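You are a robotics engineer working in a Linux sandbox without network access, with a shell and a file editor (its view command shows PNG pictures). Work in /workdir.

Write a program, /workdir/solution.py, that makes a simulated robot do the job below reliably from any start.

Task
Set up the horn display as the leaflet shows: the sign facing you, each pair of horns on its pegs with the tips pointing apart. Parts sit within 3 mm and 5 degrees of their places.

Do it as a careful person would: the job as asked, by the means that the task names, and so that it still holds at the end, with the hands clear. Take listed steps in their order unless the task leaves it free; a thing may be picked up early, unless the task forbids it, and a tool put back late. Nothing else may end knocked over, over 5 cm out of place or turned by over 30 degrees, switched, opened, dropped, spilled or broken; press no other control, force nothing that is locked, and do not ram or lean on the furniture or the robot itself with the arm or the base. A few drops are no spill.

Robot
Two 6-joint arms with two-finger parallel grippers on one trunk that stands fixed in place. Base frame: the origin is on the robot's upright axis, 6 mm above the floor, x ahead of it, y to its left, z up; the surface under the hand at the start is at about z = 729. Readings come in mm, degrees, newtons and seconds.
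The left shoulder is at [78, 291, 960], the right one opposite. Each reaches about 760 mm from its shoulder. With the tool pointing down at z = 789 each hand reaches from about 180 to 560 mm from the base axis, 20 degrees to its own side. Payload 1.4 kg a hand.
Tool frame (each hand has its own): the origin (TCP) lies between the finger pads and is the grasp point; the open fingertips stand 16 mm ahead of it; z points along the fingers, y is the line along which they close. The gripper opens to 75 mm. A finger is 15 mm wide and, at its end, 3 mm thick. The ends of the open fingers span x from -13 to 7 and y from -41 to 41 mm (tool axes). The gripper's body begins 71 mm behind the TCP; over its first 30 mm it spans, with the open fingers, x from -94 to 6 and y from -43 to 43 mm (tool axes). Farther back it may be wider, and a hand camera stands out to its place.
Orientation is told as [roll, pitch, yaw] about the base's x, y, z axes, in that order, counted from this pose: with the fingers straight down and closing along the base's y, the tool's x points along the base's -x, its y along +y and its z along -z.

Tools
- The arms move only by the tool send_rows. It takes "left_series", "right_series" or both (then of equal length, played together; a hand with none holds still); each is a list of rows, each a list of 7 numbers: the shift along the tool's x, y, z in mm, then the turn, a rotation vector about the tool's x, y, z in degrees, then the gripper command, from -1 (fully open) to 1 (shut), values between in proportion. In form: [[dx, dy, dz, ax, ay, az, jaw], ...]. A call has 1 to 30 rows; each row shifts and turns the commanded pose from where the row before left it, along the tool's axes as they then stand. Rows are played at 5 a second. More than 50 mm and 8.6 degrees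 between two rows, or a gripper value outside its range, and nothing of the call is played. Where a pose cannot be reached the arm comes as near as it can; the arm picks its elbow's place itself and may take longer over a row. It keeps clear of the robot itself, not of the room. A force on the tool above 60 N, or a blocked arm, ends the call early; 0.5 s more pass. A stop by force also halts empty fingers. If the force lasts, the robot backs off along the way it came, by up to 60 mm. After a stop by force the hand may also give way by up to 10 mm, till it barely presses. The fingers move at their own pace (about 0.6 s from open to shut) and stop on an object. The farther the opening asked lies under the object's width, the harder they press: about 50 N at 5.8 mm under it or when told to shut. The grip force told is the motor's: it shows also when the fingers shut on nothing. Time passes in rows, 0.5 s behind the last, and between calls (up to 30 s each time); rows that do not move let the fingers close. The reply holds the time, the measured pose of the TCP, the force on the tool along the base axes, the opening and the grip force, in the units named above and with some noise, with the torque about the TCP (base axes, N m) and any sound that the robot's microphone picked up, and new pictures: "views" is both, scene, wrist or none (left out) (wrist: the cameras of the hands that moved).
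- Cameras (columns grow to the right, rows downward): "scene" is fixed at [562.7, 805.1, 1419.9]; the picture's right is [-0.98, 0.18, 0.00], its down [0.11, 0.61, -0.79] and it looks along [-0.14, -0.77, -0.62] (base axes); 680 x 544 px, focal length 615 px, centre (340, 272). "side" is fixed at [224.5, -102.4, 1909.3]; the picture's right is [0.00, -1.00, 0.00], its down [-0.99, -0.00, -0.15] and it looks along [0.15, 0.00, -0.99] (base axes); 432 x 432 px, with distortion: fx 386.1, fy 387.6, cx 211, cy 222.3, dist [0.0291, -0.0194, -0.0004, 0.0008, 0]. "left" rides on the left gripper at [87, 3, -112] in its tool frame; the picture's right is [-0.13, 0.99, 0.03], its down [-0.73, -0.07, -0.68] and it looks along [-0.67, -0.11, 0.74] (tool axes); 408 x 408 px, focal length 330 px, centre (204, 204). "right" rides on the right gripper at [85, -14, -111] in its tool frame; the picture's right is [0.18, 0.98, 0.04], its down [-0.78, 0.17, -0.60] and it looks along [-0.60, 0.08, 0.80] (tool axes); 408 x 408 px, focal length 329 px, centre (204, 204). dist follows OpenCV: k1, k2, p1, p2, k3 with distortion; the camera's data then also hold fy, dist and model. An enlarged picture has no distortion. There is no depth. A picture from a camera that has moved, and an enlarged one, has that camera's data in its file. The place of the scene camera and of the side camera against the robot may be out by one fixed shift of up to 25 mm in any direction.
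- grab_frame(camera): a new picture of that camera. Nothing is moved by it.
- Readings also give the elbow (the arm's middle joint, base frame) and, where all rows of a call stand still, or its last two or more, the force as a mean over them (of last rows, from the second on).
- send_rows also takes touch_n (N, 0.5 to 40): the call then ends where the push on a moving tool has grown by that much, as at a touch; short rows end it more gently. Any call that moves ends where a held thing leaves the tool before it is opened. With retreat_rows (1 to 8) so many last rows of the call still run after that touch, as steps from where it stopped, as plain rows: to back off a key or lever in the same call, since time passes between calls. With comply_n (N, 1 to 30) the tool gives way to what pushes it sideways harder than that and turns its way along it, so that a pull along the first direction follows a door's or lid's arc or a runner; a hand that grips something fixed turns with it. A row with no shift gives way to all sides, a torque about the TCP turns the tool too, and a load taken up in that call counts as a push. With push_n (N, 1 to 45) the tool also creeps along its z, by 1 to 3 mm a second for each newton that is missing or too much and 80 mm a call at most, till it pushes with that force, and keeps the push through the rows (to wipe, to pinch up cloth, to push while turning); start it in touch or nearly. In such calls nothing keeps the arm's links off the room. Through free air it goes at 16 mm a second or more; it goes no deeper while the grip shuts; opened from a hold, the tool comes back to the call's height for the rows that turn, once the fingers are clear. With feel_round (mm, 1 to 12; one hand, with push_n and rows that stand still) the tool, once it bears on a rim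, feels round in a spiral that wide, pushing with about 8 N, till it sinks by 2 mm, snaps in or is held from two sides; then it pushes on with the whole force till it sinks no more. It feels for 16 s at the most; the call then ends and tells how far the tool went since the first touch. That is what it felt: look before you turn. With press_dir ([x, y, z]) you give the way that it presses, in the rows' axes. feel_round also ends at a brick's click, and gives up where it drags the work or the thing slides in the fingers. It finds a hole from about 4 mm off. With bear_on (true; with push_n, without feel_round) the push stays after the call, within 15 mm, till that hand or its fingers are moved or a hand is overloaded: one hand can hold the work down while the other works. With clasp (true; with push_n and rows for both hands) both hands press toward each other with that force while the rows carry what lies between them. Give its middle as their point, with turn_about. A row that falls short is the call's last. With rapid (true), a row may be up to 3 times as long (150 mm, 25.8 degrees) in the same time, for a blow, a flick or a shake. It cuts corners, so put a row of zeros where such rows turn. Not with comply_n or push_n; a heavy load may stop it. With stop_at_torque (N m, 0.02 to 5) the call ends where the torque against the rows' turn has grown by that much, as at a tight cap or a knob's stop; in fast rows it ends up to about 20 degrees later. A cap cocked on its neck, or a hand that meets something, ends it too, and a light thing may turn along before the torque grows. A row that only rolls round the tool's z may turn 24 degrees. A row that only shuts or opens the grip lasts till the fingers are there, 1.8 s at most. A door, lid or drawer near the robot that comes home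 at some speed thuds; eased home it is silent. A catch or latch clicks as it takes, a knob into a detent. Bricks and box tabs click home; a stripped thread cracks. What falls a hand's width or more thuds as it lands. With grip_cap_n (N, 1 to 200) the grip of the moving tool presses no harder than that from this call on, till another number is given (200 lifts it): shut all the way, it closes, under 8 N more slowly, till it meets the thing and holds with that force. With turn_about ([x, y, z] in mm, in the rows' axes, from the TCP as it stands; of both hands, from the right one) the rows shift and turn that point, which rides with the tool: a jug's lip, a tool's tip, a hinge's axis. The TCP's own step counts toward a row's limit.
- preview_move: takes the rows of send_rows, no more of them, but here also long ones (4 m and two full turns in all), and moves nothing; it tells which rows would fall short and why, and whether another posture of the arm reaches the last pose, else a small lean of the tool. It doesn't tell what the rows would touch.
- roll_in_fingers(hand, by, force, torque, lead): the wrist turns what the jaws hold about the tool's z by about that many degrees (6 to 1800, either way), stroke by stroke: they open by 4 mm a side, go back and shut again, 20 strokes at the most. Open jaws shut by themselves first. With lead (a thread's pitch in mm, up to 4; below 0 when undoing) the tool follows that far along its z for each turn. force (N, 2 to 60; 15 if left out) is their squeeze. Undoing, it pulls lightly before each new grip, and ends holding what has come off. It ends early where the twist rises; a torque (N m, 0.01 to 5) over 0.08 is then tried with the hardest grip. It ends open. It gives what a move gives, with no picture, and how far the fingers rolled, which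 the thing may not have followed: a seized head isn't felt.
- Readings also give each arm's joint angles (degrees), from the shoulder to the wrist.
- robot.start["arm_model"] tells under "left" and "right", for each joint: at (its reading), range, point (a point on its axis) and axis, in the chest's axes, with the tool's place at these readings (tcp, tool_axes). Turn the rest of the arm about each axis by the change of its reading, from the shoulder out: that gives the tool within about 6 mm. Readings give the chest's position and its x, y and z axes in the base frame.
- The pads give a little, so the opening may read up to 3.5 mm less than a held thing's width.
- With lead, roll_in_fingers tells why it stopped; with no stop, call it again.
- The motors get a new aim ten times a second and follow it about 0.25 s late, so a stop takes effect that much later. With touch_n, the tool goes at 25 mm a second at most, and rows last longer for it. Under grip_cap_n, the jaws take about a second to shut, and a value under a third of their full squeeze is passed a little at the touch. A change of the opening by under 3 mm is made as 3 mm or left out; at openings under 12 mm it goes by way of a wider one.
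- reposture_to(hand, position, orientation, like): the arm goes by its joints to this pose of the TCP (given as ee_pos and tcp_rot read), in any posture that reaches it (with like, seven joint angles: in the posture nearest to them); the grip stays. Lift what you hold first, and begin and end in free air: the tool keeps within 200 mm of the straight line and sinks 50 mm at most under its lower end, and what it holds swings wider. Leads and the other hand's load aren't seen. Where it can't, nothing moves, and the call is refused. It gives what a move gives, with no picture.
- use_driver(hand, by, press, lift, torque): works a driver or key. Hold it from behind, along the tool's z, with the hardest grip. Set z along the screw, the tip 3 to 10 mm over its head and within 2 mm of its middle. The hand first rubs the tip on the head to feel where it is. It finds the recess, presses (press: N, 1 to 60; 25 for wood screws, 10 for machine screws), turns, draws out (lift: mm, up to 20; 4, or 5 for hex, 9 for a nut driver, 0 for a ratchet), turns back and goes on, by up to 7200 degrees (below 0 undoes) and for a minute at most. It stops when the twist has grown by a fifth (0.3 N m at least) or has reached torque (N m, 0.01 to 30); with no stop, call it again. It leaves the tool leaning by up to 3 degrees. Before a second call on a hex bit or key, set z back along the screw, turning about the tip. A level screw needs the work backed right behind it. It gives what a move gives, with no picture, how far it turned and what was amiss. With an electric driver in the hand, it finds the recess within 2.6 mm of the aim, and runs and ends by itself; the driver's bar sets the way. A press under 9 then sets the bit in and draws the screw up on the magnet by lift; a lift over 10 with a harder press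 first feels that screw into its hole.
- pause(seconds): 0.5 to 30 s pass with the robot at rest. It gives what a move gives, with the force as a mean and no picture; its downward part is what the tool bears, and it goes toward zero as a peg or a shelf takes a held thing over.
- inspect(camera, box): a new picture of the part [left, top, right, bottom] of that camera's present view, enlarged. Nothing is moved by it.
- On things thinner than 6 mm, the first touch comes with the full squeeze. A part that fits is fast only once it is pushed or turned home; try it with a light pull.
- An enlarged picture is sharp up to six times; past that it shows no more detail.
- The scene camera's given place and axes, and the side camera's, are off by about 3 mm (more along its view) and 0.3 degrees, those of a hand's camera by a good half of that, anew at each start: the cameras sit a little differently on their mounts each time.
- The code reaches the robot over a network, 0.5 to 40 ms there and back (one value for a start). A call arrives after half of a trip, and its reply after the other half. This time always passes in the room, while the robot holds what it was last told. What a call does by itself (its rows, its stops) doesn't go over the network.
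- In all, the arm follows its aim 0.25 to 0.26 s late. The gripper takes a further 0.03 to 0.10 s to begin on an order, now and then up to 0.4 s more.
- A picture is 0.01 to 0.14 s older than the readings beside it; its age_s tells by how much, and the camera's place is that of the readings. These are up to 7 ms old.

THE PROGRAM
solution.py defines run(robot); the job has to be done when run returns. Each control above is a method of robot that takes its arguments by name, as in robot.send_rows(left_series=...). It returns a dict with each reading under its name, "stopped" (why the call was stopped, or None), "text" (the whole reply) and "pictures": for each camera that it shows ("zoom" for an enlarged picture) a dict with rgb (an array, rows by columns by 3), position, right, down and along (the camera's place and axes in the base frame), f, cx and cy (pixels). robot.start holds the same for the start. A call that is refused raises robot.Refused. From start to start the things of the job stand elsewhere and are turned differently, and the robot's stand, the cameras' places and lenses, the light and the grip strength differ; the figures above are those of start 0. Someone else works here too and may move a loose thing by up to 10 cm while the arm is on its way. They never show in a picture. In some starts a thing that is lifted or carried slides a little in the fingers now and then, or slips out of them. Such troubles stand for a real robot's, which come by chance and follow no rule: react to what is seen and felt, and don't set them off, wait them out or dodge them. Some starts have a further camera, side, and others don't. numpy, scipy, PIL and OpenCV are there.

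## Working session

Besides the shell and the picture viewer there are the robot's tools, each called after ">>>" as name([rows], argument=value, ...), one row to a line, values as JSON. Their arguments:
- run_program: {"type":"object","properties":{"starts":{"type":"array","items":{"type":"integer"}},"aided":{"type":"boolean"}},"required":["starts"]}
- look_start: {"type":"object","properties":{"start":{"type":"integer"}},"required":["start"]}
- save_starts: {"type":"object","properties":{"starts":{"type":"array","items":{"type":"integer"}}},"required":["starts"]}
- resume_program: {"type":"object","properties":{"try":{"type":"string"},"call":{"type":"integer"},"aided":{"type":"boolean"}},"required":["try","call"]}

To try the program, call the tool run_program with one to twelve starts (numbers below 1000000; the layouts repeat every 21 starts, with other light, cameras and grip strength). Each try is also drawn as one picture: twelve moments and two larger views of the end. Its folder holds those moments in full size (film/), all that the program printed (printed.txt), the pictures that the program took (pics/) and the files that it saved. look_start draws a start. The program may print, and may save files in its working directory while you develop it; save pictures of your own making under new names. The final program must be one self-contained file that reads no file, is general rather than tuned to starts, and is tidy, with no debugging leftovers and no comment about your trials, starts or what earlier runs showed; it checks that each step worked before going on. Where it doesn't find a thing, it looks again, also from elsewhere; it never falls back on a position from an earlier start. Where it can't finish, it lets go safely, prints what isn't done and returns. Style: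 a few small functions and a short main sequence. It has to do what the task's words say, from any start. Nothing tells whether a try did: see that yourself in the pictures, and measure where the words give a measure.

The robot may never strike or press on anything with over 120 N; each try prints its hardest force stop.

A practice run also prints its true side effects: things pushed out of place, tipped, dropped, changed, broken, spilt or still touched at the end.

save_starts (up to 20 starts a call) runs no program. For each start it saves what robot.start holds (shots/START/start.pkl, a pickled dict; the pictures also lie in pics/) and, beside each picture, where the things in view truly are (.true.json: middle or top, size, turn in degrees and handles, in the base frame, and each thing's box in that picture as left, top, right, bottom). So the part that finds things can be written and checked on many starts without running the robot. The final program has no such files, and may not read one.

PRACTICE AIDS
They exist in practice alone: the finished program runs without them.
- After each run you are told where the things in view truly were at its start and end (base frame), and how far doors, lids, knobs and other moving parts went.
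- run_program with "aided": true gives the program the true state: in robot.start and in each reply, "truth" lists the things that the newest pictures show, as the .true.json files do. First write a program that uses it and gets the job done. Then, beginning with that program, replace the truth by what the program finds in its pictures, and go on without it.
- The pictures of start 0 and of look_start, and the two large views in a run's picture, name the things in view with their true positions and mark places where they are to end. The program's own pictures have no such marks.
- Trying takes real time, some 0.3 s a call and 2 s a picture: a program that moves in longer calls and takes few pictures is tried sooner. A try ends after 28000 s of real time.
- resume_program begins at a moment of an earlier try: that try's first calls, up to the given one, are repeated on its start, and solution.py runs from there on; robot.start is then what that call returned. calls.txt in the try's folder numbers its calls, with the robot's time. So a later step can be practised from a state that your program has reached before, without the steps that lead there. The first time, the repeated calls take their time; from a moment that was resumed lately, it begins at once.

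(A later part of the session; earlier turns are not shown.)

```bash
cd /workdir && cat src/head.py src/geom.py src/kin.py src/shapes.py
```

```text
import collections
import contextlib
import functools
import itertools

import cv2
import numpy as np
from scipy import ndimage, optimize
from scipy.interpolate import CubicSpline
from scipy.spatial import ConvexHull
from scipy.spatial.transform import Rotation

# ---------------------------------------------------------------- geometry
X, Y, Z = np.eye(3)
DOWN = np.diag([-1.0, 1.0, -1.0])


def unit(v):
    v = np.asarray(v, float)
    return v / np.maximum(np.linalg.norm(v, axis=-1, keepdims=True), 1e-12)


def norm(v):
    return np.linalg.norm(v, axis=-1)


def rot(vector):
    """Rotation matrix (or matrices) of a rotation vector in degrees."""
    return Rotation.from_rotvec(np.asarray(vector, float), degrees=True).as_matrix()


def rotvec(R):
    return Rotation.from_matrix(R[..., :3, :3]).as_rotvec(degrees=True)


def pose(p=(0, 0, 0), R=np.eye(3)):
    p, R = np.asarray(p, float), np.asarray(R, float)
    T = np.zeros(np.broadcast_shapes(p.shape[:-1], R.shape[:-2]) + (4, 4))
    T[..., :3, :3], T[..., :3, 3], T[..., 3, 3] = R, p, 1
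    return T


def turn(vector):
    return pose(R=rot(vector))


def inv(T):
    R = np.swapaxes(T[..., :3, :3], -1, -2)
    return pose(-(R @ T[..., :3, 3:])[..., 0], R)


def apply(T, points):
    """Points (n, 3) carried by one pose or by each of many."""
    return np.asarray(points, float) @ np.swapaxes(T[..., :3, :3], -1, -2) + (
        T[:3, 3] if T.ndim == 2 else T[..., None, :3, 3])


def step(v):
    """The pose of a shift (mm) and a turn (degrees) given as six numbers."""
    return pose(v[..., :3], rot(v[..., 3:]))


def offset(A, B):
    """The six numbers that lead from pose A to pose B, in A's axes."""
    D = inv(A) @ B
    return np.concatenate([D[..., :3, 3], rotvec(D)], -1)


def between(A, B, t):
    return A @ step(np.multiply.outer(t, offset(A, B)))


def heading(T):
    return np.degrees(np.arctan2(T[..., 1, 0], T[..., 0, 0]))


def wrap(angle):
    return (angle + 180) % 360 - 180

# ---------------------------------------------------------------- kinematics
SHOULDER = {"left": np.array([60.0, 300.0, 960.0]), "right": np.array([60.0, -300.0, 960.0])}
LINKS = np.array([[0, 0, 0], [20, 0, 0], [0, 0, 264], [245, 0, 60], [0, 0, -74], [0, 0, 0.0]])
FLANGE = pose([-44, 0, -166.3], DOWN)
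AXES = (2, 1, 1, 1, 0, 2)
LOW = np.array([-148, -88, -70, -178, -88, -118.0])
HIGH = np.array([148, 118, 85, -2, 88, 118.0])


def joints_of(hand, reading):
    """Joint readings as turns about AXES, zero with the forearm level and the tool down."""
    q, sign = reading[hand + "_joint angles"], 1 if hand == "left" else -1
    return np.array([-sign * q[0], q[1], q[3] - 90, q[4] - 90, sign * (q[5] - 90), sign * q[6]])


def frames(hand, q):
    """The frames of the six links and of the tool, for one or many postures."""
    q = np.radians(q)
    T, out = pose(SHOULDER[hand]), []
    for j, axis in enumerate(AXES):
        a, b = (axis + 1) % 3, (axis + 2) % 3
        J = np.broadcast_to(pose(LINKS[j]), q.shape[:-1] + (4, 4)).copy()
        J[..., a, a] = J[..., b, b] = np.cos(q[..., j])
        J[..., b, a] = np.sin(q[..., j])
        J[..., a, b] = -J[..., b, a]
        T = T @ J
        out.append(T)
    return out + [T @ FLANGE]


def solve_arm(hand, T):
    """Joint angles for tool poses, and by how many mm the arm could still stretch."""
    F = T @ inv(FLANGE)
    w = F[..., :3, 3] - SHOULDER[hand]
    q1 = np.arctan2(w[..., 1], w[..., 0])
    out = np.stack([np.cos(q1), np.sin(q1), 0 * q1], -1)
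    across = np.stack([-np.sin(q1), np.cos(q1), 0 * q1], -1)
    up = F[..., :3, 2]
    side = np.einsum("...i,...ij->...j", across, F[..., :3, :3])
    pitch = np.arctan2((up * out).sum(-1), up[..., 2])
    q5, q6 = -np.arcsin(np.clip(side[..., 2], -1, 1)), np.arctan2(side[..., 0], side[..., 1])
    r = np.hypot(w[..., 0], w[..., 1]) - LINKS[1, 0] - LINKS[4, 2] * np.sin(pitch)
    h = w[..., 2] - LINKS[4, 2] * np.cos(pitch)
    upper, fore, d = norm(LINKS[2]), norm(LINKS[3]), np.hypot(r, h)
    bend = np.arccos(np.clip((d * d - upper ** 2 - fore ** 2) / (2 * upper * fore), -1, 1))
    q2 = np.arctan2(r, h) - np.arctan2(fore * np.sin(bend), upper + fore * np.cos(bend))
    q3 = bend - np.arctan2(LINKS[3, 0], LINKS[3, 2])
    q = np.degrees(np.stack([q1, q2, q3, pitch - q2 - q3, q5, q6], -1))
    return q, upper + fore - d

# ---------------------------------------------------------------- shapes
SPHERE = unit([p for p in itertools.product(np.arange(-3.5, 4), repeat=3) if max(map(abs, p)) > 3])


class Shape:
    """A rigid body: convex blocks, sharp edges (point, direction) and round bodies (rings)."""

    def __init__(self, blocks, edges=(), rings=(), rough=0.12):
        self.blocks = [np.asarray(b, float) for b in blocks]
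        self.edges = np.reshape(edges, (-1, 6))
        self.rings = np.reshape(rings, (-1, 8))
        self.corners, self.rough = np.vstack(self.blocks), rough
        self.middle = (self.corners.min(0) + self.corners.max(0)) / 2
        self.radius = norm(self.corners - self.middle).max()
        planes = [np.unique(ConvexHull(b).equations.round(4), axis=0) for b in self.blocks]
        most = max(map(len, planes))
        self.planes = np.array([np.resize(p, (most, 4)) for p in planes], np.float32)

    def __add__(self, other):
        return Shape(self.blocks + other.blocks, np.vstack([self.edges, other.edges]),
                     np.vstack([self.rings, other.rings]))

    def scaled(self, k):
        return Shape([b * k for b in self.blocks], self.edges * [k, k, k, 1, 1, 1],
                     self.rings * ([k] * 4 + [1] * 4), self.rough)

    def outline(self, eye):
        """Points and directions of the edges and of the round bodies' contours, seen from eye."""
        if not len(self.rings):
            return self.edges
        centre, radius, axis, slope = np.split(self.rings, [3, 4, 7], 1)
        sight = eye - centre
        u = unit(np.cross(axis, sight))
        v = np.cross(u, axis)
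        cos = (radius + (sight * axis).sum(1, keepdims=True) * slope) / (sight * v).sum(1, keepdims=True)
        found = [self.edges]
        for sign in (-1, 1):
            out = cos * v + sign * np.sqrt(np.maximum(1 - cos * cos, 0)) * u
            found.append(np.hstack([centre + radius * out, unit(axis + slope * out)])[abs(cos[:, 0]) < 1])
        return np.vstack(found)

    def hides(self, eye, points, grow):
        """Which points the body, grown by so many mm, hides from eye."""
        rays = points - eye
        along = np.clip(rays @ (self.middle - eye) / (rays * rays).sum(1), 0, 1)
        hidden = norm(eye + along[:, None] * rays - self.middle) < self.radius + 2 * abs(grow)
        if hidden.any():
            normals = self.planes[..., :3]
            gap = (grow - self.planes[..., 3] - normals @ eye).astype(np.float32)[..., None]
            rate = normals @ rays[hidden].T.astype(np.float32) + np.float32(1e-6)
            with np.errstate(divide="ignore", invalid="ignore"):
                t = gap / rate
            enter, leave = np.where(rate < 0, t, 0).max(1), np.where(rate >= 0, t, 1).min(1)
            hidden[hidden] = (np.maximum(enter, 0) < np.minimum(leave, 1)).any(0)
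        return hidden

    def distance(self, points):
        """A lower bound of the points' distance from the body, negative inside."""
        return (self.planes[..., :3] @ points.T.astype(np.float32) + self.planes[..., 3:]).max(1).min(0)

    def sketches(self):
        """A fixed number of visible outline points for each direction of SPHERE."""
        sketches = []
        for eye in self.middle + 500 * SPHERE:
            points = self.outline(eye)
            hidden = self.hides(eye, points[:, :3], -0.05)
            points = points[~hidden | hidden.all()]
            sketches.append(points[np.linspace(0, len(points) - 1, int(self.radius / 2) + 6).astype(int)])
        return np.array(sketches)

    def balls(self):
        """Balls (centre, radius) along the body's edges and through its inside."""
        grid = self.middle + box(*[np.arange(-160, 161, 20)] * 3)
        inside = np.column_stack([grid, -self.distance(grid)])
        edges = self.edges[::3, :4] * [1, 1, 1, 0]
        return np.vstack([edges, self.rings[4::3, :4], self.rings[-1:, :4], inside[inside[:, 3] > 0]])


def box(x, y, z):
    return np.array(list(itertools.product(x, y, z)), float)


def line(a, b, spacing=4.0):
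    a, b = np.asarray(a, float), np.asarray(b, float)
    n = int(max(2, min(norm(b - a) / spacing * 2, 6 * np.sqrt(norm(b - a)) / spacing)))
    return np.hstack([a + np.outer((np.arange(n) + 0.5) / n, b - a), np.tile(unit(b - a), (n, 1))])


def loop(corners, spacing=4.0):
    return np.vstack([line(a, b, spacing) for a, b in zip(corners, np.roll(corners, -1, 0))])


def prism(polygon, axis, low, high):
    """The edges of a polygon drawn out along an axis."""
    near, far = (np.insert(np.array(polygon, float), axis, level, 1) for level in (low, high))
    return np.vstack([loop(near), loop(far)] + [line(a, b) for a, b in zip(near, far)])


def rectangle(x, y):
    return [(x[0], y[0]), (x[1], y[0]), (x[1], y[1]), (x[0], y[1])]


def circle(centre, radius, n, axis=Z):
    angle = np.arange(n)[:, None] * 2 * np.pi / n
    u = unit(np.cross(Y, axis))
    out, along = np.cos(angle) * u + np.sin(angle) * Y, np.cos(angle) * Y - np.sin(angle) * u
    return np.hstack([centre + radius * out, along])


def tube(centres, radii):
    """Rings round a centre line: centre, radius, axis, taper."""
    run = np.gradient(centres, axis=0)
    return np.column_stack([centres, radii, unit(run), np.gradient(radii) / norm(run)])


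def span(middle, size):
    return middle - size / 2, middle + size / 2


# The kit's proportions in mm; the common scale of a kit is measured.
LENGTH, BASE_DEPTH, BASE_HEIGHT = 288.0, 187.9, 17.3
SLOT_X, SLOT_Y, SIDE_THICK, TENON_DEPTH, TAB_HEIGHT, CHAMFER = 26.0, 126.7, 8.6, 14.4, 10.7, 1.6
ROW_X, STEP_Z, PEG_Y = (-68.9, -15.4, 38.3), (34.5, 77.7), (84.6, 34.5, -34.5, -84.6)
SHELF_WIDTH, SHELF_THICK, PEG_HEIGHT, PEG_RADIUS = 49.9, 8.6, 10.4, 2.7
NOTCH_X, NOTCH_Z, POST_TOP = 52.6, 121.1, 144.0
SIGN_THICK, SIGN_HEIGHT, SIGN_CUT = 5.75, 72.0, 9.3
MAT_DEPTH, MAT_THICK, PLAN_AT, PLAN_SCALE = 19.2, 10.6, (65.0, -125.0, 0.0), 0.475
HORN_HEIGHT = 64.7
HORN_LEAN = (0.0, 0.0, 0.77, 2.73, 5.83, 10.1, 15.66, 22.46)
HORN_GIRTH = (15.6, 14.93, 13.72, 11.85, 9.67, 6.94, 3.98, 0.65)


def pegs(x):
    rims = [circle((x, y, PEG_HEIGHT), PEG_RADIUS, 6) for y in PEG_Y]
    rings = [tube(np.array([(x, y, z) for z in (2.5, 5, 7.5)]), np.full(3, PEG_RADIUS)) for y in PEG_Y]
    return Shape([np.vstack([r[:, :3], r[:, :3] * [1, 1, 0]]) for r in rims], np.vstack(rims), np.vstack(rings))


def board(depth, thickness, hole_x, hole_width):
    """A level board with a hole near each end; its frame lies in its top."""
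    x, y = span(0, depth), span(0, LENGTH)
    holes = [loop(np.insert(rectangle(hole_x, span(side * SLOT_Y, hole_width)), 2, 0, 1)) for side in (-1, 1)]
    return Shape([box(x, y, (-thickness, 0))], np.vstack([prism(rectangle(x, y), 2, -thickness, 0)] + holes))


def tongue(x, width, root, length):
    """A tab or a tenon with a chamfered end."""
    levels = ((0, root), (0, root + length - CHAMFER * np.sign(length)), (2 * CHAMFER, root + length))
    loops = [np.insert(rectangle(span(x, width - less), span(0, SIDE_THICK - less)), 2, z, 1) for less, z in levels]
    return Shape([np.vstack(loops)], np.vstack([*map(loop, loops), *map(line, *loops[:2])]))


def side_shape():
    """The stepped side, post toward +x; its frame lies where its tenon begins."""
    y, end, post, riser, notch, (low, high) = span(0, SIDE_THICK), 66.2, 39.2, -14.5, span(NOTCH_X, 6.5), STEP_Z
    turns = [(-end, 0), (end, POST_TOP), (notch[1], NOTCH_Z), (notch[0], POST_TOP), (post, high), (riser, low)]
    polygon = [p for (x, z), (_, before) in zip(turns, np.roll(turns, 1, 0)) for p in ((x, before), (x, z))]
    blocks = [((-end, end), low), ((riser, end), high), ((post, end), NOTCH_Z), ((post, notch[0]), POST_TOP),
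              ((notch[1], end), POST_TOP)]
    body = Shape([box(x, y, (0, z)) for x, z in blocks], prism(polygon, 1, *y))
    tabs = [tongue(x - SLOT_X, 23.0, z, TAB_HEIGHT) for x, z in zip(ROW_X[1:], STEP_Z)]
    return sum(tabs, body + tongue(0, 67.2, 0, -TENON_DEPTH))


def sign_shape():
    """The sign, lettering toward -x; its frame lies in the middle of its lower edge."""
    x, y = span(0, SIGN_THICK), span(0, LENGTH)
    cuts = [p for a, b in (span(-SLOT_Y, 10.6), span(SLOT_Y, 10.6))
            for p in ((a, 0), (a, SIGN_CUT), (b, SIGN_CUT), (b, 0))]
    polygon = [(y[0], 0)] + cuts + [(y[1], 0), (y[1], SIGN_HEIGHT), (y[0], SIGN_HEIGHT)]
    blocks = [box(x, y, (SIGN_CUT, SIGN_HEIGHT))] + [
        box(x, (polygon[i][0], polygon[i + 1][0]), (0, SIGN_HEIGHT)) for i in (0, 4, 8)]
    return Shape(blocks, prism(polygon, 0, *x))


def base_shape():
    return board(BASE_DEPTH, BASE_HEIGHT, span(SLOT_X, 68.0), 9.35) + pegs(ROW_X[0])


def shelf_shape():
    return board(SHELF_WIDTH, SHELF_THICK, span(0, 23.9), 9.35) + pegs(0)


def horn_line(t):
    """Centres and radii of the horn, from its foot (0) to its tip (1), which leans toward +x."""
    lean, girth = CubicSpline(np.linspace(0, 1, len(HORN_LEAN)), [HORN_LEAN, HORN_GIRTH], 1)(t)
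    return np.column_stack([lean, 0 * t, HORN_HEIGHT * t]), girth


def horn_shape():
    rings = tube(*horn_line(np.linspace(0, 1, 37)))
    rings[0, 4:7] = Z
    hoops = [circle(r[:3], 0.96 * r[3] - 0.2, 10, r[4:7])[:, :3] for r in rings[::6]]
    tip = [*(rings[-1, :3] + 0.3 * rings[-1, 4:7]), *Y]
    return Shape([np.vstack(pair) for pair in zip(hoops, hoops[1:])],
                 np.vstack([circle(np.zeros(3), rings[0, 3], 40), tip]), rings[1:], 0.3)


def mat_shape():
    x, y = span(0, 315), span(0, 806)
    return Shape([box(x, y, (-MAT_THICK, 0))], prism(rectangle(x, y), 2, -MAT_THICK, 0), rough=0.8)


def plan_shape():
    """The leaflet's drawing of the display from above, in the same axes as the display."""
    x, y = span(0, BASE_DEPTH), span(0, LENGTH)
    horns = [circle((row, peg, 0), HORN_GIRTH[0], 8) for row in ROW_X for peg in PEG_Y]
    outline = loop(np.insert(rectangle(x, y), 2, 0, 1), 2)
    return Shape([box(x, y, (-2, 0))], np.vstack([outline] + horns), rough=0.6).scaled(PLAN_SCALE)


def leaflet_shape():
    """The leaflet, +x up its face from the middle of its foot."""
    x, y = (0, 298), span(0, 418)
    outline = loop(np.insert(rectangle(x, y), 2, 0, 1), 3)
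    return Shape([box(x, y, (-6, 0))], np.vstack([outline, plan_shape().edges + [*PLAN_AT, 0, 0, 0]]), rough=0.6)


def kit_shape(kind, scale):
    makers = {"base": base_shape, "side": side_shape, "shelf": shelf_shape, "sign": sign_shape, "horn": horn_shape}
    return makers[kind]().scaled(scale)


class Frame:
    """Something with a pose, given in its parent's frame or else in the robot's."""

    def __init__(self, T, shape=None, parent=None, kind=""):
        self.T, self.shape, self.parent, self.kind, self.colour = T, shape, parent, kind, ""

    @property
    def world(self):
        return self.parent.world @ self.T if self.parent else self.T

    @property
    def middle(self):
        return apply(self.world, self.shape.middle)

    @property
    def corners(self):
        return apply(self.world, self.shape.corners)

    def rides_on(self, other):
        return self is other or bool(self.parent and self.parent.rides_on(other))

    def attach(self, parent):
        self.T, self.parent = step(offset(parent.world if parent else np.eye(4), self.world)), parent
```

```bash
cd /workdir && cat src/vision.py src/hand.py
```

```text
# ---------------------------------------------------------------- measuring in pictures
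def camera_pose(picture):
    u, _, v = np.linalg.svd(np.array([picture["right"], picture["down"], picture["along"]]).T)
    return pose(picture["position"], u @ v)


class View:
    """One picture, the frame of its camera, and the robot's parts that may hide things in it."""

    def __init__(self, picture, camera, screens=()):
        self.rgb, self.camera, self.screens = picture["rgb"], camera, list(screens)
        self.f, self.centre = picture["f"], np.array([picture["cx"], picture["cy"]]) - 0.5
        self.size = np.array(self.rgb.shape[1::-1])

    @property
    def eye(self):
        return self.camera.world[:3, 3]

    def project(self, points):
        v = apply(inv(self.camera.world), points)
        return v[..., :2] / np.maximum(v[..., 2:], 1e-3) * self.f + self.centre

    def rays(self, pixels):
        v = (np.asarray(pixels) - self.centre) / self.f
        return np.concatenate([v, np.ones_like(v[..., :1])], -1) @ self.camera.world[:3, :3].T

    def window(self, points):
        """The box round the points that is worth enlarging: six times at most, all without points."""
        low, high = 0 * self.size, self.size
        if points is not None:
            pixels = np.clip(self.project(points), 0, self.size)
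            half = self.size * np.clip((np.ptp(pixels, axis=0) / self.size).max() + 0.06, 1 / 6, 1) / 2
            middle = np.clip((pixels.min(0) + pixels.max(0)) / 2, half, self.size - half)
            low, high = middle - half, middle + half
        return [round(float(edge)) for edge in (*low, *high)]

    def sees(self, points, things, own=None):
        """Which points lie in the picture with nothing before them."""
        pixels, eye = self.project(points), self.eye
        seen = ((pixels > 2) & (pixels < self.size - 3)).all(1)
        for thing in self.screens + list(things):
            back = inv(thing.world)
            grow = -0.05 if thing is own else 2.0 if thing in self.screens else 0.3
            seen[seen] = ~thing.shape.hides(apply(back, eye), apply(back, points[seen]), grow)
        return seen

    def sample(self, pixels, image=None):
        flat = np.clip(pixels, -9, 9999).astype(np.float32).reshape(-1, 2)
        grid = np.resize(flat, (len(flat) // 1000 + 1, 1000, 2))
        image = self.rgb if image is None else image
        out = cv2.remap(image, grid, None, cv2.INTER_LINEAR, borderMode=cv2.BORDER_REPLICATE)
        return out.reshape((-1,) + image.shape[2:])[:len(flat)].reshape(pixels.shape[:-1] + image.shape[2:])


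CONTRAST = np.array([[0.33, 0.33, 0.33], [1.0, -1.0, 0.0], [0.5, 0.5, -1.0]], np.float32).T


def edge_peaks(view, pixels, normals, per_mm, reach, keep=5):
    """Offsets and strengths (0 to 1) of the clearest edges along each normal."""
    stride = max(1.0, reach / 40)
    offsets = np.arange(-int(reach / stride) - 3, int(reach / stride) + 4) * stride
    along = normals[:, ::-1] * [1, -1] * np.clip(0.6 * per_mm, 1, 2)[:, None]
    taps = pixels[:, None] + offsets[:, None] * normals[:, None]
    profile = sum(view.sample(taps + along[:, None] * d).astype(np.float32) for d in range(-2, 3)) / 5
    slope = norm(ndimage.gaussian_filter1d(np.log(profile + 25) @ CONTRAST, 0.9, axis=1, order=1))
    before, mid, after = slope[:, 1:-3], slope[:, 2:-2], slope[:, 3:-1]
    peak = np.where((mid > before) & (mid >= after), mid, 0)
    place = offsets[2:-2] + stride * 0.5 * (after - before) / np.maximum(2 * mid - before - after, 1e-6)
    peak[peak < 0.4 * ndimage.maximum_filter1d(peak, 7, axis=1)] = 0
    best = np.argsort(-peak, 1)[:, :keep]
    peak = np.take_along_axis(peak, best, 1) ** 2
    noise = max(0.006, 2.5 * np.median(slope)) ** 2
    return np.where(peak > 0, np.take_along_axis(place, best, 1), 0), peak / (peak + noise)


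def edge_terms(view, thing, scene, free, wide, slack):
    """For the thing's visible edge points: how they shift with the free frames, and edges nearby."""
    W, C = thing.world, view.camera.world
    local = thing.shape.outline(apply(inv(W), view.eye))
    points = apply(W, local[:, :3])
    seen = view.sees(points, scene if thing in scene else [thing, *scene], thing)
    seen &= norm(np.cross(unit(points - view.eye), local[:, 3:] @ W[:3, :3].T)) > 0.2
    if not seen.any():
        return None
    points = points[seen]
    pixels = view.project(points)
    normals = unit(view.project(points + 0.1 * local[seen, 3:] @ W[:3, :3].T) - pixels)[:, ::-1] * [1, -1]
    per_mm = view.f / ((points - view.eye) @ C[:3, 2])
    pull = np.column_stack([normals, -(normals * (pixels - view.centre)).sum(1) / view.f])
    pull = per_mm[:, None] * pull @ C[:3, :3].T
    columns = []
    for frame, sigma in free.items():
        F = frame.world
        force = pull @ F[:3, :3] * (thing.rides_on(frame) - view.camera.rides_on(frame))
        columns.append(np.hstack([force, np.radians(np.cross(apply(inv(F), points), force))]) * sigma)
    J = np.hstack(columns)
    reach = min(5 + wide * np.percentile(norm(J), 90), 120)
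    return (J, *edge_peaks(view, pixels, normals, per_mm, reach), np.hypot(0.5, max(thing.shape.rough, slack) * per_mm))


def best_guess(J, places, strengths, noise, guesses, moved, widths):
    """Draw each guess to the nearest edges; returns the best, how firm it is, and how well each point then fits."""
    J, places, strengths, noise = (a.astype(np.float32) for a in (J, places.T, strengths.T, noise))
    for width in widths:
        spread = 1.5 * noise + np.float32(width) * norm(J)
        miss = (places[:, None] - guesses.astype(np.float32) @ J.T) / spread
        match = strengths[:, None] * np.exp(-0.5 * np.minimum(miss * miss, 30))
        total = match.sum(0) + 1e-9
        weight = total / (total + 0.3) / spread ** 2 / 2
        aim = (match * places[:, None]).sum(0) / total
        firmness = J.T * weight[:, None] @ J
        guesses = np.linalg.solve(firmness + np.eye(J.shape[1]), ((weight * aim) @ J - moved)[..., None])[..., 0]
    met = match.max(0)
    best = np.argmax(met.sum(1) - ((guesses + moved) ** 2).sum(1))
    return guesses[best], firmness[best], met[best]


def wide_guess(terms, tries, random):
    guesses = random.normal(size=(tries, terms[0].shape[1])) * (np.arange(tries) > 0)[:, None]
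    return best_guess(*terms, guesses, 0, (0.5, 0.3, 0.2, 0.1, 0.05, 0.02, 0))


def guess_in_turn(groups, tries, random):
    """Match one thing in one picture after the other, each within the room that the earlier ones leave."""
    size = groups[0][0].shape[1]
    mean, room = np.zeros(size), np.eye(size)
    for J, places, *others in sorted(groups, key=lambda group: -len(group[0]) * random.uniform(1, 3)):
        guess, firmness, met = wide_guess((J @ room, places - (J @ mean)[:, None], *others), tries, random)
        if met.sum() > 0.35 * len(met) + 3:
            gains, ways = np.linalg.eigh(firmness)
            mean, room = mean + room @ guess, room @ ways / np.sqrt(1 + abs(gains) / 20)
    return mean


def fit(views, things, free, scene=(), tries=24, slack=0.0):
    """Move the free frames, each within about its six sigmas, till the things' edges meet the pictures'.

    Returns for each thing the share of its visible edge points that were met, and their number.
    """
    start, random = {frame: frame.T for frame in free}, np.random.default_rng(0)
    moved = np.zeros(6 * len(free))
    for wide, widths in ((2.5, (0.04, 0.02, 0)), (0.3, (0.04, 0.02, 0.01, 0)), (0, (0, 0, 0))):
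        found = [(i, edge_terms(view, thing, scene, free, wide, slack))
                 for view in views for i, thing in enumerate(things)]
        groups = [group for _, group in found if group]
        if not groups:
            return np.zeros((len(things), 2))
        terms, guesses = [np.concatenate(column) for column in zip(*groups)], [0 * moved]
        if wide > 1:
            guesses = [wide_guess(terms, tries, random)[0]]
            guesses += [guess_in_turn(groups, tries, random) for _ in range(3 * (len(free) > 1 < tries))]
        guess, _, met = best_guess(*terms, np.array(guesses), moved, widths)
        moved += guess
        for (frame, sigma), change in zip(free.items(), moved.reshape(-1, 6)):
            frame.T = start[frame] @ step(change * sigma)
    owner = np.concatenate([np.full(len(group[0]), i) for i, group in found if group])
    count = np.bincount(owner, minlength=len(things))
    return np.column_stack([np.bincount(owner, met, len(things)) / np.maximum(count, 1), count])


def loose(mm, degrees):
    return np.array([mm] * 3 + [degrees] * 3, float)



# ---------------------------------------------------------------- searching in pictures
def edge_maps(view, scene, level, spread):
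    """For eight directions of an edge: how much more clearly than usual one runs near each pixel.

    Pixels where the level is hidden by the scene tell nothing, nor does the picture's rim.
    """
    image = cv2.GaussianBlur(np.log(view.rgb + np.float32(25)) @ CONTRAST, (0, 0), 0.9)
    dy, dx = np.gradient(image, axis=(0, 1))
    xx, xy, yy = (np.einsum("ijk,ijk->ij", a, b) for a, b in ((dx, dx), (dx, dy), (dy, dy)))
    power, angle = xx + yy, np.arctan2(2 * xy, xx - yy)
    strength = power / (power + 7 * np.exp(cv2.blur(np.log(power + 2e-6), (41, 41))))
    strength *= power > 0.6 * cv2.dilate(power, np.ones((3, 3)))
    pixels = np.stack(np.meshgrid(*(np.arange(3, size, 6) for size in view.size)), -1)
    rays = view.rays(pixels.reshape(-1, 2))
    depths = (level - view.eye[2]) / np.minimum(rays[:, 2], -0.05)
    free = view.sees(view.eye + rays * depths[:, None], scene) & (depths < 3.5 * view.f)
    free = cv2.resize(free.reshape(pixels.shape[:2]).astype(np.float32), tuple(view.size))
    free[[0, -1]] = free[:, [0, -1]] = 0
    wide = int(np.clip(round(spread * view.f / np.median(depths)), 1, 12))
    maps = []
    for direction in np.arange(8, dtype=np.float32) * np.float32(np.pi / 4):
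        near = strength * np.maximum(np.cos(angle - direction), 0) ** 3
        near = cv2.blur(cv2.dilate(near, np.ones((wide | 1,) * 2)), (wide + 1 | 1,) * 2)
        maps.append((120 * free * (near - cv2.blur(near, (10 * wide + 11,) * 2))).astype(np.int8))
    return np.array(maps), free > 0.5


def score_tile(view, maps, free, shape, stances, spots):
    """For each stance at each of some close spots: how much of its outline meets edges, and is in sight."""
    T = inv(view.camera.world) @ pose(spots.mean(0)) @ stances
    local = shape.sketches[np.argmax(unit(inv(T)[:, :3, 3] - shape.middle) @ SPHERE.T, 1)]
    points = apply(T, local[..., :3])
    across = np.cross(points, local[..., 3:] @ np.swapaxes(T[:, :3, :3], 1, 2))
    direction = np.round(np.arctan2(across[..., 1], across[..., 0]) * 8 / np.pi).astype(np.int32) % 8
    shifts = ((spots - spots.mean(0)) @ view.camera.world[:3, :3]).astype(np.float32)
    x, y, z = (points[..., i, None].astype(np.float32) + shifts[:, i] for i in range(3))
    gain = np.float32(view.f) / np.maximum(z, 1)
    column, row = (np.clip(v * gain + np.float32(c + 0.5), 0, int(n) - 1).astype(np.int32)
                   for v, c, n in zip((x, y), view.centre, view.size))
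    pixels = row * free.shape[1] + column
    hits = maps.take(direction[..., None] * free.size + pixels).sum(1, dtype=np.int16) / 120
    return np.array([hits, free.take(pixels).sum(1, dtype=np.int16)]) / pixels.shape[1]


def search(views, shape, stances, tiles, scene=(), spread=4.0, most=8, variants=1):
    """Poses at which the pictures seem to show the shape, the likeliest first."""
    height = apply(stances, [shape.middle])[:, 0, 2].mean() + 8
    totals = np.zeros((len(tiles), 2, len(stances), tiles.shape[1]), np.float16)
    for view in views:
        maps, free = edge_maps(view, scene, tiles[..., 2].mean() + height, spread)
        in_sight = view.sample(view.project(tiles + height * Z), free.view(np.uint8)).mean(1) > 0.15
        for i in np.flatnonzero(in_sight | (len(views) == 1)):
            totals[i] += score_tile(view, maps, free, shape, stances, tiles[i])
    found = []
    vacant = clearance(np.insert(tiles + 8 * Z, 3, 8, 2)[:, :, None], scene, 1.0) > 0
    for spots, (met, seen), allowed in zip(tiles, totals, vacant):
        scores = met / (seen + 2) * allowed
        for i in np.argsort(-scores.max(1))[:variants]:
            found.append((scores[i].max(), pose(spots[scores[i].argmax()]) @ stances[i]))
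    return [T for _, T in sorted(found, key=lambda pair: -pair[0])[:most]]


def tiling(frame, x, y, pitch):
    """Spots so far apart over a rectangle in a frame, in square tiles of nine by nine."""
    side = 9 * pitch
    axes = [(a + b) / 2 + (np.arange(n) - (n - 1) / 2) * side for a, b in (x, y) for n in [int((b - a) / side) + 1]]
    spots = box(*axes, [0])[:, None] + pitch * box(range(-4, 5), range(-4, 5), [0])
    return apply(frame, spots)


def spun(stances, headings):
    """Each stance turned about the vertical to each heading."""
    return (turn(np.outer(headings, Z))[:, None] @ np.reshape(stances, (-1, 4, 4))).reshape(-1, 4, 4)

# ---------------------------------------------------------------- the robot's own body
# Levels of a finger along the tool's z: its back edge (x), its inner and its outer face (y).
FINGER = np.array([(13.7, -4.2, 0, 2.9), (0, -19.2, 0.6, 5.3), (-15, -31.6, 1.3, 8.3), (-34, -48.2, 2.3, 16.7),
                   (-44, -68, 2.8, 22), (-54, -94, 3.3, 26), (-72, -94, 3.5, 27)], float)
FINGER_FRONT, FULL_OPEN = 6.5, 75.0
LIMBS = {1: Shape([box((-40, 40), (-42, 42), (0, 300))]), 2: Shape([box((-30, 280), (-42, 42), (20, 95))]),
         3: Shape([box((-35, 100), (-40, 40), (-108, 30))])}
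LIMB_BALLS = {1: [(0, 0, z, 55) for z in (150, 210, 270)], 2: [(x, 0, 58, 52) for x in (45, 95, 145, 195, 245)],
              3: [(0, 0, -74, 46), (70, 0, -74, 46), (60, 0, -25, 46)]}
LIMB_BALL_COUNT, UPPER_ARM_GIRTH = sum(map(len, LIMB_BALLS.values())), 57.0
CAMERA_BODY = Shape([box((-13, 13), (-13, 13), (-24, -3))])


@functools.lru_cache(maxsize=None)
def hand_shape(opening):
    blocks, edges = [box((-94, 9), (-46, 46), (-92, -62)), box((-74, -14), (-28, 28), (-200, -90))], []
    for side in (-1, 1):
        levels = [box((back, FINGER_FRONT), side * (opening / 2 + np.array(faces)), [z]) for z, back, *faces in FINGER]
        blocks += [np.vstack(pair) for pair in zip(levels, levels[1:])]
        edges += [line(a[i], b[i], 2) for a, b in zip(levels[:3], levels[1:]) for i in (0, 3)]
        edges += [line(*levels[0][pair], 2) for pair in ([0, 2], [2, 3])]
    return Shape(blocks, np.vstack(edges), rough=0.3)


def hand_balls(lens):
    """Balls that fill the shut hand: centre, radius, and the way each goes as the jaws open."""
    balls = [(x, y, -81, 19, 0) for x in (-79, -56, -32, -9) for y in (-27, 0, 27)]
    balls += [(-44, 0, z, 36, 0) for z in (-110, -140)] + [(*lens + (6, 0, -7), 22, 0)]
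    balls += [(x, lens[1] / 2, -120, 12, 0) for x in (0, 20, 40, 60)]
    for z in (14.4, 9, 3, -4, -12, -21, -32, -44, -57):
        back, inner, outer = (np.interp(-z, -FINGER[:, 0], column) for column in FINGER.T[1:])
        radius = (outer - inner) / 2 + 0.02 * (16 - z)
        for x in np.linspace(back + radius - 2, FINGER_FRONT - radius, int((9 - back) / (4 + radius)) + 1):
            balls += [(x, side * (inner + radius), z, radius, side) for side in (-1, 1)]
    return np.array(balls, float)


def carried(T, balls):
    """Balls (centre, radius) carried by one pose or by each of many."""
    centres = apply(T, balls[..., :3])
    return np.concatenate([centres, np.broadcast_to(balls[..., 3:4], centres.shape[:-1] + (1,))], -1)


def clearance(balls, obstacles, far=30.0):
    """The least gap, up to far, between each group of balls and the obstacles."""
    flat = balls.reshape(-1, 4).astype(np.float32)
    centres, radii = flat[:, :3].copy(), flat[:, 3].copy()
    squares, gaps = (centres * centres).sum(1), np.full(len(flat), far)
    for obstacle in obstacles:
        W, shape = obstacle.world, obstacle.shape
        middle = apply(W, shape.middle).astype(np.float32)
        near = np.flatnonzero(squares - centres @ (2 * middle) + middle @ middle < (radii + float(shape.radius + far)) ** 2)
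        for part in np.array_split(near, len(near) // 4000 + 1) if len(near) else ():
            gaps[part] = np.minimum(gaps[part], shape.distance(apply(inv(W), centres[part])) - radii[part])
    return gaps.reshape(balls.shape[:-1]).min(-1)
```

```bash
cd /workdir && cat src/arm.py src/cell.py
```

```text
# ---------------------------------------------------------------- one arm
# How far an arm may differ from its readings: joint zeros, sag, the tool's seat, the shoulder's seat.
FLAW_SIZES = np.array([[0.7, 0.7, 0.7, 3, 3, 3], [0, 0.04, 0.08, 0.25, 0.3, 0],
                       [1.5, 1.5, 1.5, 0.25, 0.25, 0.25], [2, 2, 2, 0.3, 0.3, 0.3]])
SOFTNESS = np.array([1, 1, 1, 9, 9, 9])
HOME = np.array([0.0, 5, 13, -18, 0, 0])
HOME_LEVERS = (frames("left", HOME + np.eye(6))[-1] - frames("left", HOME)[-1])[:, :3, 3]


def shifting(q, shift):
    """The joint turns that shift the tool a little without turning it, as far as the elbow allows."""
    a, cos, sin = np.moveaxis(np.radians(q), -1, 0), np.cos, np.sin
    pitch, bend = a[1] + a[2] + a[3], a[2] + np.arctan2(LINKS[3, 0], LINKS[3, 2])
    lean, length, lever = a[1] + 0.49 * bend, 516 * cos(bend / 2), 258 * sin(bend / 2)
    swing = (shift[1] * cos(a[0]) - shift[0] * sin(a[0])) / np.maximum(20 + length * sin(lean) - 74 * sin(pitch), 60)
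    roll = -swing * cos(pitch) / np.maximum(cos(a[4]), 0.2)
    tip = roll * sin(a[4])
    out = shift[0] * cos(a[0]) + shift[1] * sin(a[0]) + 74 * tip * cos(pitch)
    up = shift[2] - 74 * tip * sin(pitch)
    nod = (out * cos(lean) - up * sin(lean)) / np.maximum(length, 60)
    fold = -(out * sin(lean) + up * cos(lean)) * lever / np.maximum(lever, 100) ** 2
    return np.degrees(np.stack([swing, nod - 0.49 * fold, fold, tip - nod - 0.51 * fold, swing * sin(pitch), roll], -1))


def joint_errors(q, flaws):
    """By how much the joints differ from their readings, which are right for the tool's place at home."""
    a = np.radians(q)
    pitch = a[..., 1:4].sum(-1)
    wrist = -np.sin(pitch) * (1 + 0.7 * np.cos(a[..., 4]))
    elbow = wrist + 5.5 * np.cos(a[..., 1] + a[..., 2] - 0.25)
    loads = [0 * pitch, elbow + 9 * np.sin(a[..., 1]), elbow, wrist, -0.75 * np.sin(a[..., 4]) * np.cos(pitch), 0 * pitch]
    return flaws[0] + flaws[1] * np.stack(loads, -1) + shifting(q, -flaws[0] @ HOME_LEVERS)


def shoulder_error(hand, flaws):
    return pose(SHOULDER[hand]) @ step(flaws[3]) @ pose(-SHOULDER[hand])


def true_frames(hand, q, flaws):
    seat = shoulder_error(hand, flaws)
    *links, tool = (seat @ T for T in frames(hand, q + joint_errors(q, flaws)))
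    return links + [tool @ step(flaws[2])]


class Trouble(Exception):
    """A step did not work out."""


class Arm:
    """An arm with its readings, its measured flaws, its camera and what it holds."""

    def __init__(self, robot, hand):
        self.robot, self.hand, self.held, self.jaw = robot, hand, None, FULL_OPEN
        self.flaws, self.bias = np.zeros((4, 6)), np.eye(4)
        self.read(robot.start)
        self.aim = self.sensed
        self.mount = self.told_mount = inv(self.sensed) @ camera_pose(robot.start["pictures"][hand])
        self.hand_balls = hand_balls(self.mount[:3, 3])
        self.rest = np.array([20.0 if hand == "left" else -20.0, -18, 8, -5, 0, 0])

    def read(self, reply):
        turned = Rotation.from_euler("xyz", reply[self.hand + "_tcp_rot"], degrees=True).as_matrix()
        self.posture, self.opening = joints_of(self.hand, reply), reply[self.hand + "_grip_width"]
        self.sense(pose(reply[self.hand + "_ee_pos"], turned @ DOWN))

    def sense(self, sensed):
        """Renew the tool's frame from a reading of its pose."""
        self.sensed = sensed
        self.modelled = self.corrected(sensed, self.posture, self.flaws)
        self.tool = Frame(self.modelled @ self.bias, hand_shape(round(self.opening)))
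        if self.held:
            self.held.parent = self.tool

    def locate(self, T):
        """Take it that the tool truly has this pose, and errs alike nearby."""
        self.bias = step(offset(self.modelled, T))
        self.sense(self.sensed)

    def corrected(self, sensed, q, flaws):
        return sensed @ inv(frames(self.hand, q)[-1]) @ true_frames(self.hand, q, flaws)[-1]

    def reach(self, T):
        """The joint readings at which the tool truly has these poses, and the room to the limits."""
        true, room = solve_arm(self.hand, inv(shoulder_error(self.hand, self.flaws)) @ T
                               @ inv(step(self.flaws[2]) @ self.bias))
        q = true - self.flaws[0]
        for _ in range(4):
            q = true - joint_errors(q, self.flaws)
        return q, np.minimum(room, np.minimum(q - LOW, HIGH - q).min(-1))

    def hand_parts(self, T=None, opening=FULL_OPEN):
        """The hand and its camera, where they are now or at another pose."""
        tool = self.tool if T is None else Frame(T, hand_shape(round(min(opening, FULL_OPEN))))
        return [tool, Frame(self.mount, CAMERA_BODY, tool)]

    def parts(self, q=None, opening=FULL_OPEN):
        """The arm's bodies, where they are now or in another posture."""
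        links = true_frames(self.hand, self.posture if q is None else q, self.flaws)
        return self.hand_parts(None if q is None else links[-1], opening) + [Frame(links[j], shape) for j, shape in LIMBS.items()]

    def rest_toward(self, point):
        """Let the arm rest, from now on, with its camera on a point."""
        x, y, _ = point - SHOULDER[self.hand]
        self.rest = np.array([np.degrees(np.arctan2(y, x)), -17, 14, -6, 0, 0])

    def opened(self, opening):
        return self.hand_balls[:, :4] + np.multiply.outer(opening / 2, np.outer(self.hand_balls[:, 4], (0, 1, 0, 0)))

    def balls(self, q, opening, load=None):
        """Balls that fill the arm and its load in each posture."""
        links = true_frames(self.hand, q, self.flaws)
        tool = links[-1] @ self.bias
        groups = [carried(links[j], np.array(balls, float)) for j, balls in LIMB_BALLS.items()]
        groups += [carried(tool, self.opened(np.minimum(opening, FULL_OPEN)))]
        return np.concatenate(groups + ([carried(tool @ load.T, load.shape.balls)] if load else []), -2)

    def gaps(self, q, balls, obstacles, far=30.0):
        """How far each of the arm's balls is from the obstacles and, beyond the wrist, from the upper arm."""
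        local = apply(inv(frames(self.hand, q)[1]), balls[..., :3])
        own = norm(local - np.clip(local, 0, LINKS[2])) - balls[..., 3] - UPPER_ARM_GIRTH
        own[..., :LIMB_BALL_COUNT] = far
        return np.minimum(own, clearance(balls[..., None, :], obstacles, far))

    @property
    def lag(self):
        """How far the tool stands off its command."""
        return self.sensed[:3, 3] - self.aim[:3, 3]

    def drift(self, point):
        """How far a point on the tool skids sideways for each mm that it is pressed down on a smooth face."""
        moved = frames(self.hand, self.posture + np.eye(6))[-1] - frames(self.hand, self.posture)[-1]
        levers = apply(moved @ inv(self.tool.T), [point])[:, 0]
        give = SOFTNESS * levers[:, 2] @ levers
        return give / give[2] - Z

    def send(self, steps, **options):
        """Play steps of the tool."""
        rows = [[*map(float, row), float(1 - 2 * self.jaw / FULL_OPEN)] for row in steps]
        for first in range(0, len(rows), 30):
            reply = self.robot.send_rows(**{self.hand + "_series": rows[first:first + 30]}, **options)
            self.read(reply)
            self.aim = functools.reduce(np.matmul, step(steps[first:first + 30]), self.aim)
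            if reply["stopped"] or "out of reach" in reply["text"]:
                self.aim = self.sensed
                log('STOP', reply["stopped"], reply["text"][-400:])
                raise Trouble(f"the {self.hand} arm was stopped ({reply['stopped'] or 'out of reach'})")

    def follow(self, postures, paces):
        """Go through closely spaced postures, at so many mm a row."""
        poses = frames(self.hand, postures)[-1]
        moves = offset(poses[:-1], poses[1:])
        rows = np.max([norm(moves[:, :3]) / paces[1:], norm(moves[:, 3:]) / np.minimum(paces[1:] / 3, 7.6),
                       abs(np.diff(postures, axis=0)).max(1) / 11], 0)
        clock = np.concatenate([[0], np.cumsum(rows + 1e-6)])
        ticks = np.linspace(0, clock[-1], int(clock[-1]) + 2)
        poses = frames(self.hand, np.column_stack([np.interp(ticks, clock, q) for q in postures.T]))[-1]
        poses = poses @ step(np.linspace(offset(poses[0], self.aim), 0, len(poses)))
        self.send(offset(poses[:-1], poses[1:]))

    def slide(self, T, pace=15.0, **options):
        """Go straight to a pose nearby, at so many mm a row."""
        here, there = frames(self.hand, self.reach(np.array([self.tool.T, T]))[0])[-1]
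        move = offset(here, there)
        rows = int(max(norm(move[:3]) / pace, norm(move[3:]) / min(pace / 3, 8))) + 1
        poses = between(here, there, np.linspace(0, 1, rows + 1))
        self.send(offset(poses[:-1], poses[1:]), **options)

    def set_jaw(self, opening, **options):
        self.jaw = min(opening, FULL_OPEN)
        self.send(np.zeros((1, 6)), **options)

# ---------------------------------------------------------------- the workplace
class Cell:
    """The robot and all that is known about its surroundings."""

    def __init__(self, robot):
        self.robot, self.random = robot, np.random.default_rng(1)
        self.arms = [Arm(robot, hand) for hand in SHOULDER]
        self.cameras = {name: camera_pose(picture) for name, picture in robot.start["pictures"].items()
                        if name not in SHOULDER}
        stand = Shape([box((-300, 171), (-445, 445), (770, 870)), box((-300, 122), (-400, 400), (0, 912)),
                       box((-160, 45), (-70, 70), (0, 2000))])
        self.fixtures = [Frame(np.eye(4), stand)]
        self.unknown = [Frame(np.eye(4), Shape([box((0, 1200), (-1200, 1200), (0, 925)),
                                                box((640, 1200), (-1200, 1200), (0, 1010))]))]
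        self.things, self.mounted, self.base, self.mat, self.scale = [], [], None, None, 1.0
        self.bare_spots, self.mishaps, self.last_grips = np.zeros((0, 3)), [], {}

    def other(self, arm):
        return self.arms[arm is self.arms[0]]

    def nearer_arm(self, point):
        return min(self.arms, key=lambda arm: norm(point - SHOULDER[arm.hand]))

    def shape(self, kind):
        return kit_shape(kind, round(self.scale, 4))

    def grounded(self, points):
        """The points let down onto the bench, the mat, the base or a mounted shelf."""
        spots = points.reshape(-1, 3) * [1, 1, 0] + (self.mat.world[2, 3] - MAT_THICK * self.scale) * Z
        for top in [self.mat] + [thing for thing in self.mounted if thing.kind in ("base", "shelf")]:
            spots[top.shape.distance(apply(inv(top.world), spots) * [1, 1, 0] - Z) < 0, 2] = top.world[2, 3]
        return spots.reshape(points.shape)

    def others(self, thing):
        return [other for other in self.things if other is not thing]

    def obstacles(self, thing=None):
        return self.others(thing) + self.fixtures + self.unknown

    def blank_view(self, source):
        """What an arm's camera, or a fixed one of this name, would now have before it."""
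        fixed = source in self.cameras
        camera = Frame(self.cameras[source]) if fixed else Frame(source.mount, parent=source.tool)
        return View(self.robot.start["pictures"][source if fixed else source.hand], camera,
                    [part for arm in self.arms for part in arm.parts() if arm is not source or part.shape is not CAMERA_BODY])

    def view(self, source, points=None):
        """A new picture, enlarged round the points if there are any."""
        fixed, window = source in self.cameras, self.blank_view(source).window(points)
        picture = self.robot.inspect(camera=source if fixed else source.hand, box=window)["pictures"]["zoom"]
        if not fixed:
            source.sense(camera_pose(picture) @ inv(source.told_mount))
        blank = self.blank_view(source)
        return View(picture, blank.camera, blank.screens)


class Router:
    """Finds a way between two postures that keeps the arm and its load clear of everything."""

    LEVERS = np.array([9, 9, 7, 5, 4, 4])

    def __init__(self, cell, arm, goal):
        self.arm, self.random, self.ends = arm, cell.random, np.array([arm.posture, goal])
        self.obstacles = cell.obstacles(arm.held) + cell.other(arm).parts()
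        self.end_balls = arm.balls(self.ends, arm.opening, arm.held)
        self.end_gaps = arm.gaps(self.ends, self.end_balls, self.obstacles)
        if self.end_gaps[1].min() < -6:
            raise Trouble("there is no room for the arm")

    def leg(self, a, b):
        """Closely spaced postures from a to b, their gaps, and how many in a row are wide enough."""
        postures = np.linspace(a, b, int(norm((b - a) * self.LEVERS) / 14) + 3)
        balls = self.arm.balls(postures, self.arm.opening, self.arm.held)
        gaps = self.arm.gaps(postures, balls, self.obstacles)
        floor = np.minimum(self.end_gaps - 1, 1)[:, None]
        needed = np.minimum((floor + 0.08 * norm(balls - self.end_balls[:, None])).min(0), 18)
        return postures, gaps.min(1), np.append((gaps >= needed).all(1), False).argmin()

    def is_free(self, a, b):
        postures, _, free = self.leg(a, b)
        return free == len(postures)

    def branch(self, path):
        """The path with one more free leg, mostly upward and toward the shoulder."""
        T = true_frames(self.arm.hand, path[-1], self.arm.flaws)[-1] @ self.arm.bias
        ways = [Z, Z, -T[:3, 2], unit(SHOULDER[self.arm.hand] - T[:3, 3])]
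        shift = unit(self.random.random(4) ** 2 @ ways + self.random.normal(0, 0.15, 3)) * self.random.uniform(30, 200)
        q, room = self.arm.reach(pose(shift) @ T)
        if room < 2 or self.random.random() < 0.25:
            q = path[-1] + self.random.random(6) * (self.arm.rest - path[-1]) + self.random.normal(0, 10, 6)
        postures, _, free = self.leg(path[-1], np.clip(q, LOW + 2, HIGH - 2))
        return path + [postures[free - 1]] if free > 2 else path

    def find(self):
        trees = [[[end]] for end in self.ends]
        for attempt in range(600):
            tree, facing = trees[attempt % 2], trees[1 - attempt % 2]
            if attempt:
                tree.append(self.branch(tree[int(len(tree) * self.random.random() ** 2)]))
            nearest = min(facing, key=lambda path: norm((path[-1] - tree[-1][-1]) * self.LEVERS))
            for path in (nearest, facing[-1]):
                if self.is_free(tree[-1][-1], path[-1]):
                    return self.shortened((tree[-1] + path[::-1])[::-1 if attempt % 2 else 1])
        raise Trouble("no free way was found for the arm")

    def shortened(self, stops):
        legs, at = [], 0
        while at < len(stops) - 1:
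            to = next(i for i in range(len(stops) - 1, at, -1) if i == at + 1 or self.is_free(stops[at], stops[i]))
            legs.append(self.leg(stops[at], stops[to])[:2])
            at = to
        return map(np.concatenate, zip(*legs))


def travel(cell, arm, goal, short=0):
    """Take the arm to a posture, or so many steps short of it, slowly where it is near things."""
    if abs(goal - arm.posture).max() > 0.7:
        postures, gaps = Router(cell, arm, goal).find()
        paces, end = np.clip(1.6 * ndimage.minimum_filter1d(gaps, 5), 14, 46), len(postures) - short
        if end > 1:
            arm.follow(postures[:end], paces[:end])


def rest(cell, arm):
    """Take the arm to its resting posture, swung outward if the other arm or its load is in the way."""
    other, swings = cell.other(arm), np.sign(SHOULDER[arm.hand][1]) * np.arange(0, 91, 15)
    postures = arm.rest + np.outer(swings, np.eye(6)[0])
    gaps = clearance(arm.balls(postures, arm.opening, arm.held), other.parts() + [other.held] * bool(other.held))
    travel(cell, arm, postures[np.argmax(gaps > 8)])


def face(cell, arm, points, distance, earlier=(), facing=Z):
    """Turn the arm's camera on the points, otherwise than in earlier views; tells whether it could."""
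    centre, count, random = points.mean(0), 4000, cell.random
    R = rot(random.uniform(-70, 70, (count, 3)) * [1, 1, 0]) @ rot(np.outer(random.uniform(0, 360, count), Z)) @ DOWN
    stretch = 1 + 0.8 * random.random(count) ** 2
    aims = apply(arm.mount, np.outer(distance * stretch, unit([0, -0.2, 1])))
    T = pose(centre, R) @ pose(-aims)
    postures, room = arm.reach(T)
    cameras = T @ arm.mount
    sights, novelty = unit(cameras[:, :3, 3] - centre), np.full(count, 2.0)
    for view in earlier:
        novelty = np.minimum(novelty, np.minimum(2 * norm(sights - unit(view.eye - centre)), 1)
                             + np.minimum(norm(cameras[:, :3, 0] - view.camera.world[:3, 0]), 1))
    merit = 0.5 * novelty + np.minimum(sights @ facing, 0.8) - 0.6 * stretch - norm(postures - arm.posture) / 900
    order = np.flatnonzero(room > 6)[np.argsort(-merit[room > 6])][:400]
    obstacles = cell.obstacles(arm.held) + cell.other(arm).parts()
    if len(order):
        balls = arm.balls(postures[order], arm.opening, arm.held)
        order = order[arm.gaps(postures[order], balls, obstacles).min(1) > 22][:30]
    view = cell.blank_view(arm)
    for i in order:
        tool = Frame(T[i], arm.tool.shape)
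        view.camera.parent, view.screens = tool, [tool] + obstacles[-5:]
        merit[i] += view.sees(points, cell.things).mean()
    if len(order):
        travel(cell, arm, postures[order[merit[order].argmax()]])
    return len(order) > 0
```

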